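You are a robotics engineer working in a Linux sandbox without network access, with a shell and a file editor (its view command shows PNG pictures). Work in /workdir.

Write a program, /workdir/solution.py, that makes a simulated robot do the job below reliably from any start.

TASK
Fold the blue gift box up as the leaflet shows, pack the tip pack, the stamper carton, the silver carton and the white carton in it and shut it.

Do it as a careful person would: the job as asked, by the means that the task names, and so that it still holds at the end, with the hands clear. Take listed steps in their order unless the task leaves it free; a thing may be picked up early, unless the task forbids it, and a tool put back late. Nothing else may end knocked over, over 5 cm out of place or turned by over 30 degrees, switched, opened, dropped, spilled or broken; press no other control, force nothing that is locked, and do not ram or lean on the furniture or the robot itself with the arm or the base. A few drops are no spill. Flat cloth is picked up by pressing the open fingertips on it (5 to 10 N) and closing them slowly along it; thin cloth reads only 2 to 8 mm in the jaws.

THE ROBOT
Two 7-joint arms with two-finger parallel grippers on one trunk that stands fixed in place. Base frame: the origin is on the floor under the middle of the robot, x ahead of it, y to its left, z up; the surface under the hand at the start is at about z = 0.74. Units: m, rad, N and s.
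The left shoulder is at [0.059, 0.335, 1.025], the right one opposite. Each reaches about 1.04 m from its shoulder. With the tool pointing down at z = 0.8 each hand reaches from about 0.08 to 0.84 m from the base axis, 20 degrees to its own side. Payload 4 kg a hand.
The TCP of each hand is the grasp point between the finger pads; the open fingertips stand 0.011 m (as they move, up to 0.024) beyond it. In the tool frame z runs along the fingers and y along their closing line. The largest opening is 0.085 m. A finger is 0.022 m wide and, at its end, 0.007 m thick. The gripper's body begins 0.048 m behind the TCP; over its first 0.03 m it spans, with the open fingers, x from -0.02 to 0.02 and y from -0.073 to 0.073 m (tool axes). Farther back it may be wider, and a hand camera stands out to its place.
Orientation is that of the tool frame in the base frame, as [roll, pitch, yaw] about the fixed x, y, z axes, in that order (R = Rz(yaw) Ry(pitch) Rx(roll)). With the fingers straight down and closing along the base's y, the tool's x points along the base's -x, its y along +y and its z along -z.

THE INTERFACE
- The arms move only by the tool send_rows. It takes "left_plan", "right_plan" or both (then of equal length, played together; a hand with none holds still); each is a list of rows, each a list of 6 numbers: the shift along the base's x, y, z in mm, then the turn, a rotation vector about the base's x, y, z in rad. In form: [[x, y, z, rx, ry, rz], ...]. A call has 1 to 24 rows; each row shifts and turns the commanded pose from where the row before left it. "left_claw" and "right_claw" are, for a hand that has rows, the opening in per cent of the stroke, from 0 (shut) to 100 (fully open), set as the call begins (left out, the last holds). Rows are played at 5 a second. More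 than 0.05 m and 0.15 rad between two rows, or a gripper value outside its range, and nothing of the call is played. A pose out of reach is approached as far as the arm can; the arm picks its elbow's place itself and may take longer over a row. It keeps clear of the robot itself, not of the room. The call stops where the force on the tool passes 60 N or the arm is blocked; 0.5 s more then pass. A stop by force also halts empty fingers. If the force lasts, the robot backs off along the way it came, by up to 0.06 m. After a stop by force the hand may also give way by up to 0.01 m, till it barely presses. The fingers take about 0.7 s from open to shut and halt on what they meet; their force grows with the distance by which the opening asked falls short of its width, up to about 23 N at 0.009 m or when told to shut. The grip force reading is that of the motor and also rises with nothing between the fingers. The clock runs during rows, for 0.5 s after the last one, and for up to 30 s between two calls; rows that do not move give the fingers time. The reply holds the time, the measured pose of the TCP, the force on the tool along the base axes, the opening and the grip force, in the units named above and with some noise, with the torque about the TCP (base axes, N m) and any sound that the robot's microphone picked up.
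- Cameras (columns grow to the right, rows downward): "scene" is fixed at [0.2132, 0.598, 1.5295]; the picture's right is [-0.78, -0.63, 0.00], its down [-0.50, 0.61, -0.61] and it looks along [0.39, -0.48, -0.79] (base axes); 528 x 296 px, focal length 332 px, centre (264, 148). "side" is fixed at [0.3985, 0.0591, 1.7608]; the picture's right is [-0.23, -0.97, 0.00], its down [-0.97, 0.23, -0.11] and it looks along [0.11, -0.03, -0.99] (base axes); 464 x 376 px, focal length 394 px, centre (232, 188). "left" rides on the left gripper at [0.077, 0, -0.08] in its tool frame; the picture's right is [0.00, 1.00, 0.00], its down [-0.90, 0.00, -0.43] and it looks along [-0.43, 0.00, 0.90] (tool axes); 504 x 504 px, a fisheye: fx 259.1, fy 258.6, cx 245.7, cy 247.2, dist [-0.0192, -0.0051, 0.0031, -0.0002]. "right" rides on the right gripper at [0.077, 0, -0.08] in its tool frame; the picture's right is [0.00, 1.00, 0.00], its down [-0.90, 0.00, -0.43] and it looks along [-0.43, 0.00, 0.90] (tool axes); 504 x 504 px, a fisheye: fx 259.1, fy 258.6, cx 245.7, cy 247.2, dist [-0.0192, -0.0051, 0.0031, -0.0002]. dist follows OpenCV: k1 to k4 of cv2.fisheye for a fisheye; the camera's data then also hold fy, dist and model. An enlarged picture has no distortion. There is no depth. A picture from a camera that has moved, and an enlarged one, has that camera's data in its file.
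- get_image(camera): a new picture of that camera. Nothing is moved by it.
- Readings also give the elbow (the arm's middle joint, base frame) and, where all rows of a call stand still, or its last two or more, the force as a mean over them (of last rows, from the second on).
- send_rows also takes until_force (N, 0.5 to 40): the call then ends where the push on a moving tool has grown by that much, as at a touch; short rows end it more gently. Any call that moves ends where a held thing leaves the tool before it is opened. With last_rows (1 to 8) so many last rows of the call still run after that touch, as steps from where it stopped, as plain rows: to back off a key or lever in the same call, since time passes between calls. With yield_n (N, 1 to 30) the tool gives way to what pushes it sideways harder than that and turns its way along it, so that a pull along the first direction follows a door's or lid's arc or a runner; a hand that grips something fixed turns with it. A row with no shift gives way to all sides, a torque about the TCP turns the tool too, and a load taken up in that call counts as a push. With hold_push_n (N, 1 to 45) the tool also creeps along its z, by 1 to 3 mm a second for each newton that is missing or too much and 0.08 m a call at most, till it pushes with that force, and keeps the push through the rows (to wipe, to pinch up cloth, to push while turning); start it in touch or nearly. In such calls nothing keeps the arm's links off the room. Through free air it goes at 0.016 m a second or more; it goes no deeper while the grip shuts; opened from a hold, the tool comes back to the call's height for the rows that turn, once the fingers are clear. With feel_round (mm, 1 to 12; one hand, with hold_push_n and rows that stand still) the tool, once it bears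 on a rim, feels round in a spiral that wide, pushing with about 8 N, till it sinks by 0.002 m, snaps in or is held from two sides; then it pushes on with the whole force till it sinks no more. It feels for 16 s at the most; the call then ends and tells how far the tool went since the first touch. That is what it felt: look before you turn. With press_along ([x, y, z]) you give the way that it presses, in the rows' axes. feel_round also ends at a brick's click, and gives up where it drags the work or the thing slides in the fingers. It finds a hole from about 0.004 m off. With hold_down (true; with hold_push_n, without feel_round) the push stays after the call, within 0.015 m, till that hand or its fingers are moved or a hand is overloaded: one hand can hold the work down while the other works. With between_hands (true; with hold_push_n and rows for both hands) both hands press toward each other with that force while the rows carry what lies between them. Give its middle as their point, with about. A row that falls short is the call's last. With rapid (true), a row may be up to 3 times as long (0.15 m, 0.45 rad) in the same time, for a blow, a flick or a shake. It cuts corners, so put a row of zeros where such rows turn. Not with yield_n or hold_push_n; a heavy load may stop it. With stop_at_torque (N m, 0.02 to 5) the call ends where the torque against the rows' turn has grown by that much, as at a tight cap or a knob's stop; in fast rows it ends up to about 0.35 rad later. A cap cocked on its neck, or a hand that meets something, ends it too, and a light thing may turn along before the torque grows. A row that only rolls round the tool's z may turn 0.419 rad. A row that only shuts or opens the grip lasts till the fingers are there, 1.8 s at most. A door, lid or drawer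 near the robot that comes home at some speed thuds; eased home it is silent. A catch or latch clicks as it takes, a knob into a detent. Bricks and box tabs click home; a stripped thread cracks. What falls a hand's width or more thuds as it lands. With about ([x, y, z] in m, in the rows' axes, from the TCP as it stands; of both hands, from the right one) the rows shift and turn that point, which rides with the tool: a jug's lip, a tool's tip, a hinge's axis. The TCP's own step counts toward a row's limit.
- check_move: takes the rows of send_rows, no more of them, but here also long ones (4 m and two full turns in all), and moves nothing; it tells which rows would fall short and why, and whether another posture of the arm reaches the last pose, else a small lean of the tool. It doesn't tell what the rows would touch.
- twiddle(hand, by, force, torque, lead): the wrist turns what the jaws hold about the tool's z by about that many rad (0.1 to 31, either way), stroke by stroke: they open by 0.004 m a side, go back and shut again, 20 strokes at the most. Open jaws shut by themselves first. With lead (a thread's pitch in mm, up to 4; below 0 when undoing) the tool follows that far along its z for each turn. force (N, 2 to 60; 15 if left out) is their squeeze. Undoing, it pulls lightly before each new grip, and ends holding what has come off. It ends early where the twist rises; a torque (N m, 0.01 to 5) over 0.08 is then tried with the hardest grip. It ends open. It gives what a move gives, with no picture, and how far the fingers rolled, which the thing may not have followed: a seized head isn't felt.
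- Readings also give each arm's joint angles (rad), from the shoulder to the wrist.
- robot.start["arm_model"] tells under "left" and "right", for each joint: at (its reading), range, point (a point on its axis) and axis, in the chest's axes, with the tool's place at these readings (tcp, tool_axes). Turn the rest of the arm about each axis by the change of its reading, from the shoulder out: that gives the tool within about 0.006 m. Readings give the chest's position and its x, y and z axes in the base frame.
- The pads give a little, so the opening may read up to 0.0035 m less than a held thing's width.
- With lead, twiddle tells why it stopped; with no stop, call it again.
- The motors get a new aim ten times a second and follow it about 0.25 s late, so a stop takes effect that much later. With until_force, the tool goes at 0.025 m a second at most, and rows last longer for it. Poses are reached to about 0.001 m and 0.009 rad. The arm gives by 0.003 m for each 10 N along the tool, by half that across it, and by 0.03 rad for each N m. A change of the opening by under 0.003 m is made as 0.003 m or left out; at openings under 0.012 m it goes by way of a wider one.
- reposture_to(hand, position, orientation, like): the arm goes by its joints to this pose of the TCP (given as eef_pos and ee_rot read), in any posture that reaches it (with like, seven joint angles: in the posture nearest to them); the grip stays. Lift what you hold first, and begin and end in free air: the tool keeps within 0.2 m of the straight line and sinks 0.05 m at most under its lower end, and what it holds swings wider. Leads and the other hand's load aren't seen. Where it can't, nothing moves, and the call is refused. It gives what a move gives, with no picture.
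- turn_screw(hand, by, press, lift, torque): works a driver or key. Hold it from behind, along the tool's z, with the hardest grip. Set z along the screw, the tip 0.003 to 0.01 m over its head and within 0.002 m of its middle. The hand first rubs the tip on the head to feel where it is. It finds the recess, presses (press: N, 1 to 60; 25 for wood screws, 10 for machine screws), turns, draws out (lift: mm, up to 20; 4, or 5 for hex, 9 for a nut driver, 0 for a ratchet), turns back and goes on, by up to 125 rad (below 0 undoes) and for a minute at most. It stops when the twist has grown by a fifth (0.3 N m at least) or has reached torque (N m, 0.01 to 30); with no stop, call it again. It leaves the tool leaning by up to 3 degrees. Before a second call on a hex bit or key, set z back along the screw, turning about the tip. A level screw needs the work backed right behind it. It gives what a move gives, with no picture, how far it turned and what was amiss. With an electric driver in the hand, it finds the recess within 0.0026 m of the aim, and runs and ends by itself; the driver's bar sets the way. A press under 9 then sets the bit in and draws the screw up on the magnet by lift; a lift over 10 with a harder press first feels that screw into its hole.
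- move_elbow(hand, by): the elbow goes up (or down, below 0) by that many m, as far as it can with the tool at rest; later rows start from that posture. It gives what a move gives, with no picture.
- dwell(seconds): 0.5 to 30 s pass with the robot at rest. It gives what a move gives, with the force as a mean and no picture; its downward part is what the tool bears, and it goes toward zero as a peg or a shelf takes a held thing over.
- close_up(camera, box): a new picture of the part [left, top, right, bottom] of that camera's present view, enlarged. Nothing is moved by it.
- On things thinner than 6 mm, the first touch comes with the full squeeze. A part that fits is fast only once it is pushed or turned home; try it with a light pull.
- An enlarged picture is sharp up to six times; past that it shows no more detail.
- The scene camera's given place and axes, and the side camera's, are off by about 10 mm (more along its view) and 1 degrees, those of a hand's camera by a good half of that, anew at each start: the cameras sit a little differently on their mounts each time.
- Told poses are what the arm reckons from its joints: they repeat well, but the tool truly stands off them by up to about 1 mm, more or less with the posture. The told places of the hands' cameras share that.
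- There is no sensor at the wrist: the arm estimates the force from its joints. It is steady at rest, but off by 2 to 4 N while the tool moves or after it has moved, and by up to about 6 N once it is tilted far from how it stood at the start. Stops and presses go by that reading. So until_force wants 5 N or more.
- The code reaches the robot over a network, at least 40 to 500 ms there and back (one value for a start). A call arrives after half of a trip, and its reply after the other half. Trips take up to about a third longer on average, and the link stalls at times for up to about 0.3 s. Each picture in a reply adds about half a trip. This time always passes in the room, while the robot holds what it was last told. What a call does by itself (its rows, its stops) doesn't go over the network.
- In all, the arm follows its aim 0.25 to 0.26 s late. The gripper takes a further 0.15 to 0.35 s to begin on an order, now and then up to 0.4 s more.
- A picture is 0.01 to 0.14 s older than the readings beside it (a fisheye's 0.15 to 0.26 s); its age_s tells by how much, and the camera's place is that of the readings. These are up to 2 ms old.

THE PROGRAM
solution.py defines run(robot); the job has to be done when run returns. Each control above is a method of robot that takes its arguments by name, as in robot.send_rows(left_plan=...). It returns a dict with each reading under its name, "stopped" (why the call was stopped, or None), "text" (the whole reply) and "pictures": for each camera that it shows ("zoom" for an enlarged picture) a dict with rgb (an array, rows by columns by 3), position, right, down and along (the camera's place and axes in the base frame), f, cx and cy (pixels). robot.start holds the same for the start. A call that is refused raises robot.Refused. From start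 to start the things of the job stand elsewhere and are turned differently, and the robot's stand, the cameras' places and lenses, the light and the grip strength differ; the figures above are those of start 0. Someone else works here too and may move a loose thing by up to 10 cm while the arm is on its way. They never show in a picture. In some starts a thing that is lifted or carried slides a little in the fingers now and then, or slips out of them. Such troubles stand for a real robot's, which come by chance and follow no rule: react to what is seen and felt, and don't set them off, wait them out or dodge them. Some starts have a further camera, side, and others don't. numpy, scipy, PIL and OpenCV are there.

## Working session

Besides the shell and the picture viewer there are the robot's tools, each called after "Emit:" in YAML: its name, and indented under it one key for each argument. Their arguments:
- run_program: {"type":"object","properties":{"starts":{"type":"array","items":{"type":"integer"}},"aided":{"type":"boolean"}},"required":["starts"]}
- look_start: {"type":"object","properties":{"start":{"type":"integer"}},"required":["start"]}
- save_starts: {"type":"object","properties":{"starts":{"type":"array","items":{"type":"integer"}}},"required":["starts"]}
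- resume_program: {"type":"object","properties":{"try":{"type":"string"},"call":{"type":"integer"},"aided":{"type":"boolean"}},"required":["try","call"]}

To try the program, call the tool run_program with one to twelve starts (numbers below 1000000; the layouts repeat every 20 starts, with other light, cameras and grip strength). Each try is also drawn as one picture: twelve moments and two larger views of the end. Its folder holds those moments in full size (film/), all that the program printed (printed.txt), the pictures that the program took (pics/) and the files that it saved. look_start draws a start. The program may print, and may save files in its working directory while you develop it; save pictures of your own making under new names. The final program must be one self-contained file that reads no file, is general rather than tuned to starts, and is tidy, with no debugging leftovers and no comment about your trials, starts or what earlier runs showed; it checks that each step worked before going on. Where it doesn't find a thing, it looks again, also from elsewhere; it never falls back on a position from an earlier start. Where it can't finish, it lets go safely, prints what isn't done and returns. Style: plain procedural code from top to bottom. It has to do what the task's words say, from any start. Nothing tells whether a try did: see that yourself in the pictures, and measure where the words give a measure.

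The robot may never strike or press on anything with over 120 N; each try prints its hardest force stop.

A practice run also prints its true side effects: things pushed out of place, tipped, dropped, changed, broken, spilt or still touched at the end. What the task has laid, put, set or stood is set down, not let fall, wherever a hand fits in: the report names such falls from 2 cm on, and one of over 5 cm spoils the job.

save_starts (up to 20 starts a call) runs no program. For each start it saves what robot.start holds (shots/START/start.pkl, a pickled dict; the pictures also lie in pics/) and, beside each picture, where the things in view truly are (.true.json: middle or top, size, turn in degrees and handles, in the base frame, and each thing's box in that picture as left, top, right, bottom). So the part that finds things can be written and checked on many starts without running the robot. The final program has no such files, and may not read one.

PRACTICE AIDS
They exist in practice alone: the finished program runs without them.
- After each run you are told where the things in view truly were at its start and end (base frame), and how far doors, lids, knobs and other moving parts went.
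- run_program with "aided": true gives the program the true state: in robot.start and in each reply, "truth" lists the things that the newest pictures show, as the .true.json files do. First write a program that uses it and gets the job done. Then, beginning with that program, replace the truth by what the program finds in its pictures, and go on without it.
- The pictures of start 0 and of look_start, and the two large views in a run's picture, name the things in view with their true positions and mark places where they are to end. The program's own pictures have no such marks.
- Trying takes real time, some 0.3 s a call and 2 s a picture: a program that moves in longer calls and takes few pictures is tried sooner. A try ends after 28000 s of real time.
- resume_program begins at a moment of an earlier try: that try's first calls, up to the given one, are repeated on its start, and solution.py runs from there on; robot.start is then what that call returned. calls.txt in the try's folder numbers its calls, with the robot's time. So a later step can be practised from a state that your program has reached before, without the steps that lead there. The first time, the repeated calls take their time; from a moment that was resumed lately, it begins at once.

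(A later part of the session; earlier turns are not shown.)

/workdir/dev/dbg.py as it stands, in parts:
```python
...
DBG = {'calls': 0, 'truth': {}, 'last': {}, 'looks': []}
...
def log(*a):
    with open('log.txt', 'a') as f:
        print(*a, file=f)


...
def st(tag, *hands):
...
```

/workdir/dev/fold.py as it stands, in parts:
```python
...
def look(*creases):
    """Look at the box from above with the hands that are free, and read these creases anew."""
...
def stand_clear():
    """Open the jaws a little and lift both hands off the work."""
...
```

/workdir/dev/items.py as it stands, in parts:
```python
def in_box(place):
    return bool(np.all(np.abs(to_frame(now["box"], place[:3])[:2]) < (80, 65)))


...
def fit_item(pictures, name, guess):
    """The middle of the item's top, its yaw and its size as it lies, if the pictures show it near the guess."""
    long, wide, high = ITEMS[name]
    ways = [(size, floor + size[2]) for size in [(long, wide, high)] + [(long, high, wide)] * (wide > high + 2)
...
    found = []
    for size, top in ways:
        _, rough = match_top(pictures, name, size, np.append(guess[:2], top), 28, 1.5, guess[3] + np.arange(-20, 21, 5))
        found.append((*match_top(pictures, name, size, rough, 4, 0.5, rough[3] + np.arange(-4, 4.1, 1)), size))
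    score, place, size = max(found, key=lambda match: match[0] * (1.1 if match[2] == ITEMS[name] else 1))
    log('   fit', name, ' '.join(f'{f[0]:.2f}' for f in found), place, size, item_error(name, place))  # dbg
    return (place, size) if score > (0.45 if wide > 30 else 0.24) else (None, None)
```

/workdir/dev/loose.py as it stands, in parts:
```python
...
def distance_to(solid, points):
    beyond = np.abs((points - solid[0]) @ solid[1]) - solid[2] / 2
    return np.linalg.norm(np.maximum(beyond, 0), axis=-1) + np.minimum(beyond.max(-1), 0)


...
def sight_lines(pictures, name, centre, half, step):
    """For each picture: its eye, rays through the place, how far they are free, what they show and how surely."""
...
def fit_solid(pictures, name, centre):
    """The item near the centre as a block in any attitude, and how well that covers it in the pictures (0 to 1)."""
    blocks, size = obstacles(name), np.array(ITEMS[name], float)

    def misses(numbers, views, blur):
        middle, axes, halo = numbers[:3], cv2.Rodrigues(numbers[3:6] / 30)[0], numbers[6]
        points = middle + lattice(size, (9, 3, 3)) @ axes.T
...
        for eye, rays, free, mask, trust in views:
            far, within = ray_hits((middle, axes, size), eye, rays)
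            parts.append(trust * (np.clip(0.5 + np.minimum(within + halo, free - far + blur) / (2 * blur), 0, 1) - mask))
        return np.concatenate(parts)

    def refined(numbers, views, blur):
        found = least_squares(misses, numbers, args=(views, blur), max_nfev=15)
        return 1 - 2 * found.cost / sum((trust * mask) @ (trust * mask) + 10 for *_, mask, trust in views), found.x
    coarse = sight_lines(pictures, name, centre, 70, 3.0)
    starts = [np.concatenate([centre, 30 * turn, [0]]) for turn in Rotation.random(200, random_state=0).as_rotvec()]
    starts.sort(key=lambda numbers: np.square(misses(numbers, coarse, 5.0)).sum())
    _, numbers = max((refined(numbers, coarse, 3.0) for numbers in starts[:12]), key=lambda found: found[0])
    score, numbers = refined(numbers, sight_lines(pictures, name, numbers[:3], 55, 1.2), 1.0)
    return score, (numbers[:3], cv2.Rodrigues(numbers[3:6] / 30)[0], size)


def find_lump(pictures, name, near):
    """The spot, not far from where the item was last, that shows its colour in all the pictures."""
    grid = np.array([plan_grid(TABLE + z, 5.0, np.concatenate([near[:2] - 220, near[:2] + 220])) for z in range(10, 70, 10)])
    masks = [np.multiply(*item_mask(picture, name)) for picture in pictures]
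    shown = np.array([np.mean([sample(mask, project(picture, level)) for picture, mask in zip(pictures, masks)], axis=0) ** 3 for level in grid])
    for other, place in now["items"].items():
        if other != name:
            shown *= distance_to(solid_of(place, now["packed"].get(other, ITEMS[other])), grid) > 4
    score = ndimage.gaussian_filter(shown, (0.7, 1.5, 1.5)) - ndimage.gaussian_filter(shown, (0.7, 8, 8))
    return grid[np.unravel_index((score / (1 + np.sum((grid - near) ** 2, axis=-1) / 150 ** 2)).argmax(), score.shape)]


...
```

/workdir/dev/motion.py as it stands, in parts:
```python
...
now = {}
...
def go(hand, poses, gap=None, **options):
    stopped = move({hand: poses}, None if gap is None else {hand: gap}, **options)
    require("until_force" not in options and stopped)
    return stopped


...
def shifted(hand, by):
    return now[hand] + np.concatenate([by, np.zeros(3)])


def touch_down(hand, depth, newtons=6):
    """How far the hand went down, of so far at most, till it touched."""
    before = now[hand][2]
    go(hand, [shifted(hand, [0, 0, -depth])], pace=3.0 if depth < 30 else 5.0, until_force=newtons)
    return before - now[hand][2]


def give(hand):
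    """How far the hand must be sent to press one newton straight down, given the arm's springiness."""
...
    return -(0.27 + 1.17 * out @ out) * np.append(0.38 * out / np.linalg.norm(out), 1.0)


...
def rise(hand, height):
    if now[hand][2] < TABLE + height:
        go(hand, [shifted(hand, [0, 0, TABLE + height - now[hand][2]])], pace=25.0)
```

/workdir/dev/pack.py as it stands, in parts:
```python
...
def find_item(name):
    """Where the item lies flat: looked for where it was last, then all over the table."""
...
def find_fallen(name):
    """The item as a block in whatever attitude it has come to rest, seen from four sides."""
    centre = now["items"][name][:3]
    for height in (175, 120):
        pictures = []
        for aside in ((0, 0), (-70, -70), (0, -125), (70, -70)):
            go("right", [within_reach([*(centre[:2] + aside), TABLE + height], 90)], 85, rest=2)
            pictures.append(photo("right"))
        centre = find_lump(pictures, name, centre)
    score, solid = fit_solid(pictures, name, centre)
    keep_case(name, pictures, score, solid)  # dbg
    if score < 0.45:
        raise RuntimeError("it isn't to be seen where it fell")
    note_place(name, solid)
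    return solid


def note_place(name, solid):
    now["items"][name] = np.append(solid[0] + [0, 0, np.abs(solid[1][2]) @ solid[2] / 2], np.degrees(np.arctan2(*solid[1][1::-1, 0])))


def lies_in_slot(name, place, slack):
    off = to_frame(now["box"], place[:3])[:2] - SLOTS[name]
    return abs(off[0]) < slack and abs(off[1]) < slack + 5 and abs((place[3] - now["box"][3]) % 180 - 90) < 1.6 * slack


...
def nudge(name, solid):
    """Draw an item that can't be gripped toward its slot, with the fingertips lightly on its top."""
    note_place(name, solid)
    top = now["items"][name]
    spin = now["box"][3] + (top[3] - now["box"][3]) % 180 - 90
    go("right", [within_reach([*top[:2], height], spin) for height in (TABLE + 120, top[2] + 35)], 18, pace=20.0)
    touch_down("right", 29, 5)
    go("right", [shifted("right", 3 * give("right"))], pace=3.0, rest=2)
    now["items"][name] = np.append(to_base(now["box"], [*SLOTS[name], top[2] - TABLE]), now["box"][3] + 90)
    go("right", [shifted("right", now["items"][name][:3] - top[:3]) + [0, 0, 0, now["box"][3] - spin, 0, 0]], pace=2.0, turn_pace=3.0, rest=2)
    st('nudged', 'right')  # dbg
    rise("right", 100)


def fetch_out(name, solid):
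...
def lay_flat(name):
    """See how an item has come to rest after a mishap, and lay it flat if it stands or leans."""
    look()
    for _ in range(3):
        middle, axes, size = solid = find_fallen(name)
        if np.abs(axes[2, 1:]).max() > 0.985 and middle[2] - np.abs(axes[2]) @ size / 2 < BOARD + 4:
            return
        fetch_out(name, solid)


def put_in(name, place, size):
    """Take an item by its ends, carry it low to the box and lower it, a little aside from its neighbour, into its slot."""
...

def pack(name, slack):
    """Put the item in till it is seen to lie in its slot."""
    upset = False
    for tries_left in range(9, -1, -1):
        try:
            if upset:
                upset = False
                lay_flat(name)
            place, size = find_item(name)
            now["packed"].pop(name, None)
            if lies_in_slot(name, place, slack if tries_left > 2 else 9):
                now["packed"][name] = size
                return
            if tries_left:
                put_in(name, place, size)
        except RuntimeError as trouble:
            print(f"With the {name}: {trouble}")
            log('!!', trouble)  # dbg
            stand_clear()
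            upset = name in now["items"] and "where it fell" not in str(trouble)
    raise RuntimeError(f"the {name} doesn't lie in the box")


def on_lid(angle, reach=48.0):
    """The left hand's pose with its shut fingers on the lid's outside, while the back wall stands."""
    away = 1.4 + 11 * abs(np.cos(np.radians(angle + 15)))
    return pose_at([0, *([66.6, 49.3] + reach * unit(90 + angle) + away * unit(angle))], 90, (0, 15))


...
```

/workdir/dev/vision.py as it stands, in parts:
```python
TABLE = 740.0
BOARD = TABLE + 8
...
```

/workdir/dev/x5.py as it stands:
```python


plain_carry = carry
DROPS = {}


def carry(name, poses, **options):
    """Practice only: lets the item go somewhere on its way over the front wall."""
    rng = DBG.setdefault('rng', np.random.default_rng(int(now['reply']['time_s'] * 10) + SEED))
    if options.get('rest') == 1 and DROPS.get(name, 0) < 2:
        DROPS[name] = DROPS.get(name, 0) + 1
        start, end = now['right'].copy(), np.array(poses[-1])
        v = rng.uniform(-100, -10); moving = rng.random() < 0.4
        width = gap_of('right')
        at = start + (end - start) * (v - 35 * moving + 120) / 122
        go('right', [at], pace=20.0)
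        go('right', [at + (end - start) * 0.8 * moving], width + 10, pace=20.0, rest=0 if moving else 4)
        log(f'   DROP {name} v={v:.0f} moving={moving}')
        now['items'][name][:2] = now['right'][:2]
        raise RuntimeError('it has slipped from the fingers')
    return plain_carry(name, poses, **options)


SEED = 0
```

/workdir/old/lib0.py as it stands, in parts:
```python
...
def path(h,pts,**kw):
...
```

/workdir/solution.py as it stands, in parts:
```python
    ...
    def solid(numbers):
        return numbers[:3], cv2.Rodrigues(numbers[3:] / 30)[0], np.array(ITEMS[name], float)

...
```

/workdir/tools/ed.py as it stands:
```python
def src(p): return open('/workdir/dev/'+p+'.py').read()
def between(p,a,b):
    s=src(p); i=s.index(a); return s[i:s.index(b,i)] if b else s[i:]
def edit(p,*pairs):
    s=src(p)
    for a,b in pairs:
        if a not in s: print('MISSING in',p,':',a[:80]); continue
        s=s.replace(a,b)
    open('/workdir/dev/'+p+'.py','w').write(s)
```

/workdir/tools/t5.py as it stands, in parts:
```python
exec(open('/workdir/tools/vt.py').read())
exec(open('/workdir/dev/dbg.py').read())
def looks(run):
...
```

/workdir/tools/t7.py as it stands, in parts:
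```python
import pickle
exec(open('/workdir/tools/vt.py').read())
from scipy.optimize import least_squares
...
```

```bash
cd /workdir && python3 - <<'E'
import sys; sys.path.insert(0,'/workdir/tools')
from ed import *
edit('loose',('''        parts = [np.minimum(distance_to(block, points), 0) * 2 / blur for block in blocks] + [[8 * halo / blur]]
''','''        sunk = [3 * np.minimum(distance_to(block, points), 0) for block in blocks]
        parts = [np.concatenate([*sunk, [8 * halo, np.sqrt(40 * abs(middle[2] - TABLE))]]) / blur]
'''),('''        return 1 - 2 * found.cost / sum((trust * mask) @ (trust * mask) + 10 for *_, mask, trust in views), found.x
''','''        return found.cost, found.x, found.fun
'''),(between('loose','    _, numbers = max((refined(','def find_lump('),'''    _, numbers, _ = min((refined(numbers, coarse, 3.0) for numbers in starts[:12]), key=lambda found: found[0])
    fine = sight_lines(pictures, name, numbers[:3], 55, 1.2)
    _, numbers, left = refined(numbers, fine, 1.0)
    shown = np.concatenate([mask * trust for *_, mask, trust in fine])
    return 1 - np.sum(left[-len(shown):] ** 2) / (shown @ shown + 1), (numbers[:3], cv2.Rodrigues(numbers[3:6] / 30)[0], size)


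'''),('''        return np.concatenate(parts)

    def refined''','''        return np.concatenate(parts)

    def refined'''),('as a block in any attitude, and','as a block at rest in any attitude, and'),('max_nfev=15','max_nfev=20'))
edit('items',("    log('   fit', name,","    keep_flat(name, pictures, guess)  # dbg\n    log('   fit', name,"),
('''    return (place, size) if score > (0.45 if wide > 30 else 0.24) else''','''    return (place, size) if score > (0.5 if wide > 30 or in_box(guess) else 0.3) else'''))
open('dev/dbg.py','a').write('''

def keep_flat(name, pictures, guess):
    keep = ('rgb', 'position', 'right', 'down', 'along', 'f', 'fy', 'cx', 'cy', 'dist', 'hand')
    DBG['flats'] = DBG.get('flats', -1) + 1
    pickle.dump(dict(name=name, guess=guess, truth=DBG['truth'], now={k: now[k] for k in ('box', 'creases', 'items', 'packed', 'mounts')},
                     pics=[{k: p[k] for k in keep} for p in pictures]), open(f"flat{DBG['flats']:02d}.pkl", 'wb'))
''')
edit('pack',('''    if score < 0.45:
        raise RuntimeError("it isn't to be seen where it fell")
    note_place(name, solid)
    return solid
''','''    return solid if score > 0.6 else None
'''),('''        middle, axes, size = solid = find_fallen(name)
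        if np.abs(axes[2, 1:]).max() > 0.985 and middle[2] - np.abs(axes[2]) @ size / 2 < BOARD + 4:
            return
''','''        solid = find_fallen(name)
        if solid is None:
            return
        note_place(name, solid)
        if np.abs(solid[1][2, 1:]).max() > 0.985 and solid[0][2] - np.abs(solid[1][2]) @ solid[2] / 2 < BOARD + 4:
            return
'''),('''    touch_down("right", 29, 5)
    go("right", [shifted("right", 3 * give("right"))], pace=3.0, rest=2)
''','''    if touch_down("right", 22, 5) > 18:
        raise RuntimeError("its top wasn't felt")
    go("right", [shifted("right", 2.5 * give("right"))], pace=3.0, rest=2)
'''),('''    st('nudged', 'right')  # dbg
    rise("right", 100)
''','''    st('nudged', 'right')  # dbg
    rise("right", 100)
    look()
'''),
(between('pack','def pack(name','def on_lid('),'''def pack(name, slack):
    """Put the item in till it is seen to lie in its slot; one that fell there is taken up and set down again."""
    upset = False
    for tries_left in range(7, -1, -1):
        try:
            if upset:
                lay_flat(name)
            place, size = find_item(name)
            now["packed"].pop(name, None)
            if lies_in_slot(name, place, slack if tries_left > 2 else 9) and not (upset and tries_left > 2):
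                now["packed"][name] = size
                return
            if tries_left:
                put_in(name, place, size)
            upset = False
        except RuntimeError as trouble:
            print(f"With the {name}: {trouble}")
            log('!!', trouble)  # dbg
            upset = name in now["items"]
            stand_clear()
    raise RuntimeError(f"the {name} doesn't lie in the box")


'''))
E
python3 tools/t7.py runs/0{59,60,62}_*/case0.pkl runs/064*/case[0-5].pkl q | cut -c1-170; sed -i 's/^SEED = 0/SEED = 1/' dev/x5.py; ./mk.py extra=x5
```

```text
lump [  0.  10. -27.] lump [  0.  10. -27.] runs/059_start25/case0.pkl tip pack 0.97 err [-0.4  0.  -2.6] tilt 59.0 57 inclines [-58.4   1.7  31.5] 9.7s
lump [0. 5. 9.] lump [ 0.  0. 19.] runs/060_start32/case0.pkl silver carton 0.90 err [ 0.5  1.1 -0.2] tilt 88.0 90 inclines [-87.7  -0.9  -2.1] 6.6s
lump [ 0. 10.  1.] lump [ 0.  0. 11.] runs/062_start23/case0.pkl stamper carton 0.96 err [-0.8 -1.7 -0.1] tilt 89.0 90 inclines [-89.2   0.3  -0.7] 5.3s
lump [ 5. 15.  9.] runs/064_start25/case0.pkl tip pack 0.98 err [-0.5 -0.   1.5] tilt 3.0 180 inclines [ 0.  3. 87.] 6.0s
lump [ 0. 10.  5.] runs/064_start25/case1.pkl stamper carton 0.96 err [-0.8 -0.6  2.7] tilt 10.0 180 inclines [-0.3  9.6 80.4] 7.2s
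lump [ 5.  0. -2.] runs/064_start25/case2.pkl stamper carton 0.95 err [-0.1  0.5  0.3] tilt 1.0 180 inclines [  0.   -1.3 -88.7] 5.8s
lump [ 0. 10. -5.] runs/064_start25/case3.pkl stamper carton 0.91 err [-1.  -0.2  0.3] tilt 14.0 0 inclines [-0.1 13.5 76.5] 7.4s
lump [-5.  0. -2.] runs/064_start25/case4.pkl stamper carton 0.90 err [-0.6 -0.5  0.4] tilt 1.0 0 inclines [  0.1   1.3 -88.7] 6.1s
lump [ 5. 15.  6.] runs/064_start25/case5.pkl silver carton 0.95 err [-0.6 -0.4  0.7] tilt 4.0 0 inclines [ -0.   -3.6 -86.4] 7.4s
1443 lines
```

```bash
cd /workdir && ls && wc -l dev/*.py && cat mk.py
```

```text
__pycache__
dev
last.sh
mk.py
old
pics
runs
shots
solution.py
start0
sum.sh
tools
view
  128 dev/dbg.py
  308 dev/fold.py
   65 dev/items.py
  133 dev/loose.py
   72 dev/main.py
  188 dev/motion.py
  266 dev/pack.py
  258 dev/vision.py
   18 dev/x1.py
   19 dev/x2.py
   32 dev/x3.py
   24 dev/x4.py
   24 dev/x5.py
 1535 total
#!/usr/bin/env python3
"""mk.py [final] [stop=NAME] [resume=RUN:STAGE]"""
import sys,os,re,py_compile
os.chdir('/workdir')
args=dict(a.split('=',1) if '=' in a else (a,1) for a in sys.argv[1:])
parts=['motion','vision','items','loose','fold','pack','main']
rd=lambda p: open(f'dev/{p}.py').read() if os.path.exists(f'dev/{p}.py') else ''
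if 'final' in args:
    s=''.join(map(rd,parts))
    out=[]; lines=s.split('\n'); skip_indent=None
    for l in lines:
        if l.endswith('# dbg'):
            if l.split('#')[0].rstrip().endswith(':'): skip_indent=len(l)-len(l.lstrip())
            continue
        if skip_indent is not None:
            if l.strip() and len(l)-len(l.lstrip())>skip_indent: l=l[4:]
            else: skip_indent=None
        out.append(l)
    s='\n'.join(out)
else:
    d=rd('dbg')
    if 'stop' in args: d=d.replace('STOP = None',f"STOP = {args['stop']!r}")
    if 'resume' in args:
        states={}
        for one in args['resume'].split(','):
            run,name=one.split(':')
            line=[l for l in open(f'runs/{run}/stages.txt') if l.split('|')[0]==name][0].strip().split('|')
            t=[l for l in open(f'runs/{run}/log.txt') if l.startswith(f'== {name} (')][0]
            states[int(re.search(r', (\d+)s\)',t).group(1))]=line[2]; print('resume',run,'call',line[1],t.strip())
        d=d.replace('RESUME = None',f'RESUME = {states!r}')
    s=''.join(map(rd,parts))+d+(rd(args['extra']) if 'extra' in args else '')
open('solution.py','w').write(s); py_compile.compile('solution.py',doraise=True); print(len(s.split('\n')),'lines')
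```

```bash
cd /workdir && cat dev/motion.py dev/items.py
```

```text
import itertools
import re

import numpy as np
import cv2
from scipy import ndimage
from scipy.optimize import least_squares
from scipy.spatial.transform import Rotation

HANDS = ("left", "right")
DOWN = np.diag([-1.0, 1.0, -1.0])
SHOULDERS = {"left": (59.0, 335.0, 1025.0), "right": (59.0, -335.0, 1025.0)}
WRIST, REACH = 310.0, 738.0
now = {}


def rot_z(deg):
    c, s = np.cos(np.radians(deg)), np.sin(np.radians(deg))
    return np.array([[c, -s, 0.0], [s, c, 0.0], [0.0, 0.0, 1.0]])


def unit(deg):
    return np.array([np.cos(np.radians(deg)), np.sin(np.radians(deg))])


def lean_turn(lean):
    return Rotation.from_rotvec(np.radians([-lean[1], lean[0], 0.0])).as_matrix()


def axes_of(pose):
    return lean_turn(pose[4:6]) @ rot_z(pose[3] - 180.0) @ DOWN


def tip_length(gap):
    return np.sqrt(56.8 ** 2 - (gap / 2 - 5.44) ** 2) - 32.5


def to_base(frame, points):
    return np.asarray(points, float) @ rot_z(frame[3]).T + frame[:3]


def to_frame(frame, points):
    return (np.asarray(points, float) - frame[:3]) @ rot_z(frame[3])


def pose_at(tip, spin, lean=(0, 0), gap=0.0, finger=None, frame=None):
    """finger: a direction (u, v); tip then means the inner edge of the fingertip on that side."""
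    frame = now["box"] if frame is None else np.array(frame, float)
    turn = rot_z(frame[3])[:2, :2]
    pose = np.concatenate([to_base(frame, tip), [spin + frame[3]], turn @ np.array(lean, float)])
    axes = axes_of(pose)
    across = 0.0 if finger is None else np.sign(axes[:2, 1] @ turn @ finger) * gap / 2
    pose[:3] -= axes @ [0.0, across, tip_length(gap)]
    return pose


def pose_of(position, axes, about_spin):
    side = -axes[:2, 2]
    lean = side * np.degrees(np.arctan2(np.linalg.norm(side), -axes[2, 2])) / (np.linalg.norm(side) + 1e-12)
    ahead = lean_turn(lean).T @ axes[:, 0]
    spin = about_spin + (np.degrees(np.arctan2(ahead[1], ahead[0])) - about_spin + 180) % 360 - 180
    return np.concatenate([position, [spin], lean])


def measured(hand):
    position, axes = np.array(now["reply"][hand + "_eef_pos"]), Rotation.from_euler("xyz", now["reply"][hand + "_ee_rot"]).as_matrix()
    roll = np.degrees(now["reply"][hand + "_joint angles"][6])
    forearm = position - now["reply"][hand + "_elbow"] - WRIST / 1000 * axes[:, 2]
    return pose_of(1000 * position, axes, np.degrees(np.arctan2(forearm[1], forearm[0])) + (roll if hand == "right" else -roll))


def spread(poses, pace, turn_pace):
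    """Row numbers at which the poses are reached."""
    steps = np.diff(poses, axis=0)
    turns = np.hypot(steps[:, 3], np.linalg.norm(steps[:, 4:], axis=1))
    need = np.maximum(np.linalg.norm(steps[:, :3], axis=1) / pace, turns / turn_pace)
    return np.concatenate([[0.0], np.cumsum(need + 1e-6)])


def move(plans, gaps=None, pace=45.0, turn_pace=8.0, rest=0, held=-1.0, **options):
    routes = {hand: np.vstack([now[hand], poses]) for hand, poses in plans.items()}
    marks = {hand: spread(route, pace, turn_pace) for hand, route in routes.items()}
    count = max(1, *(int(np.ceil(mark[-1] - 1e-3)) for mark in marks.values()))
    for hand, mark in marks.items():
        at = np.append(np.linspace(0, mark[-1], count + 1), [mark[-1]] * rest)
        routes[hand] = np.array([np.interp(at, mark, column) for column in routes[hand].T]).T
    for first in range(0, count + rest, 24):
        call = dict(options)
        for hand, route in routes.items():
            part = route[first:first + 25]
            call[hand + "_plan"] = [
                (b[:3] - a[:3]).tolist() + Rotation.from_matrix(axes_of(b) @ axes_of(a).T).as_rotvec().tolist()
                for a, b in zip(part, part[1:])]
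            if gaps and hand in gaps:
                call[hand + "_claw"] = float(np.clip(gaps[hand] / 0.85, 0, 100))
        now["reply"] = now["robot"].send_rows(**call)
        stopped = now["reply"]["stopped"] or next((line for line in now["reply"]["text"].splitlines() if "out of reach" in line), None)
        if stopped:
            row = first + int(re.search(r"row (\d+)|$", stopped).group(1) or 1)
            for hand, route in routes.items():
                now[hand] = measured(hand)
                if "until_force" in options:
                    way = route[-1, :3] - route[0, :3]
                    now[hand] = route[0] + (route[-1] - route[0]) * ((now[hand] - route[0])[:3] @ way) / (way @ way + 1e-9)
            if "left the tool" in stopped and gap_of("right") > held:
                return move({hand: route[row:] for hand, route in routes.items()}, gaps, pace, turn_pace, 0, held, **options)
            return stopped
        for hand, route in routes.items():
            now[hand] = route[first:first + 25][-1].copy()
    return None


def require(stopped):
    if stopped:
        raise RuntimeError(f"a move was stopped: {stopped}")


def go(hand, poses, gap=None, **options):
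    stopped = move({hand: poses}, None if gap is None else {hand: gap}, **options)
    require("until_force" not in options and stopped)
    return stopped


def move_both(left, right, gap, **options):
    require(move({"left": [left], "right": [right]}, dict.fromkeys(HANDS, gap), **options))


def shifted(hand, by):
    return now[hand] + np.concatenate([by, np.zeros(3)])


def touch_down(hand, depth, newtons=6):
    """How far the hand went down, of so far at most, till it touched."""
    before = now[hand][2]
    go(hand, [shifted(hand, [0, 0, -depth])], pace=3.0 if depth < 30 else 5.0, until_force=newtons)
    return before - now[hand][2]


def give(hand):
    """How far the hand must be sent to press one newton straight down, given the arm's springiness."""
    out = (now[hand][:3] - SHOULDERS[hand])[:2] / 1000
    return -(0.27 + 1.17 * out @ out) * np.append(0.38 * out / np.linalg.norm(out), 1.0)


def bear(hand, newtons):
    way = give(hand)
    newtons = min(newtons, 25.0 / np.linalg.norm(way))
    go(hand, [shifted(hand, (newtons - 10) * way)], pace=5.0, rest=1)
    go(hand, [now[hand]], rest=5, hold_push_n=newtons, hold_down=True, press_along=(way / np.linalg.norm(way)).tolist())


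def let_up(hand, height):
    rest = measured(hand)
    now[hand] = rest + np.append(force(hand)[2] * give(hand), np.zeros(3))
    go(hand, [rest], pace=5.0)
    settle(hand)
    go(hand, [shifted(hand, [0, 0, height])])


def settle(hand):
    now[hand] = measured(hand)


def force(hand):
    return np.array(now["reply"][hand + "_wrist_force"])


def gap_of(hand):
    return 1000 * now["reply"][hand + "_finger_gap"]


def tip_of(hand):
    pose = measured(hand)
    return pose[:3] + axes_of(pose)[:, 2] * tip_length(gap_of(hand))


def wait(seconds):
    now["reply"] = now["robot"].dwell(seconds=seconds)


def tuck_elbow(hand):
    now["reply"] = now["robot"].move_elbow(hand=hand, by=0.2)
    settle(hand)


def rise(hand, height):
    if now[hand][2] < TABLE + height:
        go(hand, [shifted(hand, [0, 0, TABLE + height - now[hand][2]])], pace=25.0)


def in_box(place):
    return bool(np.all(np.abs(to_frame(now["box"], place[:3])[:2]) < (80, 65)))


def item_shade(picture, name):
    """About +1 on the item's own colour; the two plain cartons are told by their fine print."""
    green = picture["green"]
    if name == "tip pack":
        return np.clip((-0.045 - green) / 0.04, 0, 1) * picture["lit"] * (picture["tint"] < 0.3)
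    if name == "stamper carton":
        return np.clip((green - 0.07) / 0.05, 0, 1) * picture["lit"]
    marks = cv2.morphologyEx(np.log(picture["light"] + 0.1), cv2.MORPH_BLACKHAT, np.ones((7, 7))) / 0.1
    blue = cv2.morphologyEx(picture["tint"], cv2.MORPH_TOPHAT, np.ones((9, 9))) / 0.05
    marks, blue = (cv2.dilate(np.clip(image - 0.5, 0, 1), np.ones((3, 3))) for image in (marks, blue))
    plain = (np.abs(green) < 0.06) & (picture["tint"] > 0.08) & (picture["light"] > 0.45)
    return (marks * plain * (0.3 + 0.7 * (blue if name == "white carton" else 1 - blue))).astype(np.float32)


def match_top(pictures, name, size, centre, half, step, yaws):
    """Near the centre and at its height: where a face of that size has the clearest four edges and the item's look."""
    n, (long, wide) = int((half + 45) / step), (int(round(side / step / 2)) for side in size[:2])
    area = (centre[0] - n * step, centre[1] - n * step, centre[0] + (n + 0.5) * step, centre[1] + (n + 0.5) * step)
    grid = plan_grid(centre[2], step, area)
    plans = []
    for picture in pictures:
        pixels = project(picture, grid)
        plain = cv2.morphologyEx(sample(picture["rgb"], pixels), cv2.MORPH_CLOSE, np.ones((2 * int(3 / step) + 1,) * 2))
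        colours = np.log(plain + np.float32(20)) @ np.float32([[0.4, -3, -2], [0.4, 0, 4], [0.4, 3, -2]])
        plans.append(cv2.GaussianBlur(np.dstack([colours, sample(item_shade(picture, name), pixels)]), (0, 0), 0.7 / min(step, 1)))
    rim, best = int(14 / step), (-np.inf, None)
    for yaw in yaws:
        score = np.linalg.norm(grid - centre[:3], axis=-1) < half
        for other in now["packed"].keys() - {name}:
            score &= np.linalg.norm((grid - centre[:3] - to_frame(np.append(centre[:3], yaw), now["items"][other][:3]))[..., :2], axis=-1) > 12
        for plan in plans:
            turned = cv2.warpAffine(plan, cv2.getRotationMatrix2D((n, n), float(yaw), 1.0), plan.shape[:2])
            inside, around = (cv2.boxFilter(turned[..., 3], -1, (2 * (long + more) + 1, 2 * (wide + more) + 1), normalize=False) for more in (0, rim))
            sides = []
            for axis, window, offset in ((0, (2 * long - 3, 1), wide), (1, (1, 2 * wide - 3), long)):
                line = cv2.blur(turned[..., :3], window)
                edge = np.linalg.norm(np.roll(line, 1, axis) - np.roll(line, -1, axis), axis=-1) / min(step, 1)
                sides += [np.roll(edge / (edge + 0.25), shift, axis) for shift in (offset, -offset)]
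            looks = inside / (4 * long * wide) - (around - inside) / (4 * rim * (long + wide + rim))
            score = score * (np.prod(sides, axis=0) ** 0.25 * np.clip(0.4 + looks, 0, 1)) ** (1 / len(plans))
        row, column = np.unravel_index(score.argmax(), score.shape)
        if score[row, column] > best[0]:
            best = score[row, column], np.append(to_base([*centre[:3], yaw], [(column - n) * step, (row - n) * step, 0]), yaw)
    return best


def fit_item(pictures, name, guess):
    """The middle of the item's top, its yaw and its size as it lies, if the pictures show it near the guess."""
    long, wide, high = ITEMS[name]
    ways = [(size, floor + size[2]) for size in [(long, wide, high)] + [(long, high, wide)] * (wide > high + 2)
            for floor in ([TABLE + CARD] if in_box(guess) else [BOARD, TABLE])]
    found = []
    for size, top in ways:
        _, rough = match_top(pictures, name, size, np.append(guess[:2], top), 28, 1.5, guess[3] + np.arange(-20, 21, 5))
        found.append((*match_top(pictures, name, size, rough, 4, 0.5, rough[3] + np.arange(-4, 4.1, 1)), size))
    score, place, size = max(found, key=lambda match: match[0] * (1.1 if match[2] == ITEMS[name] else 1))
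    keep_flat(name, pictures, guess)  # dbg
    log('   fit', name, ' '.join(f'{f[0]:.2f}' for f in found), place, size, item_error(name, place))  # dbg
    return (place, size) if score > (0.5 if wide > 30 or in_box(guess) else 0.3) else (None, None)
```

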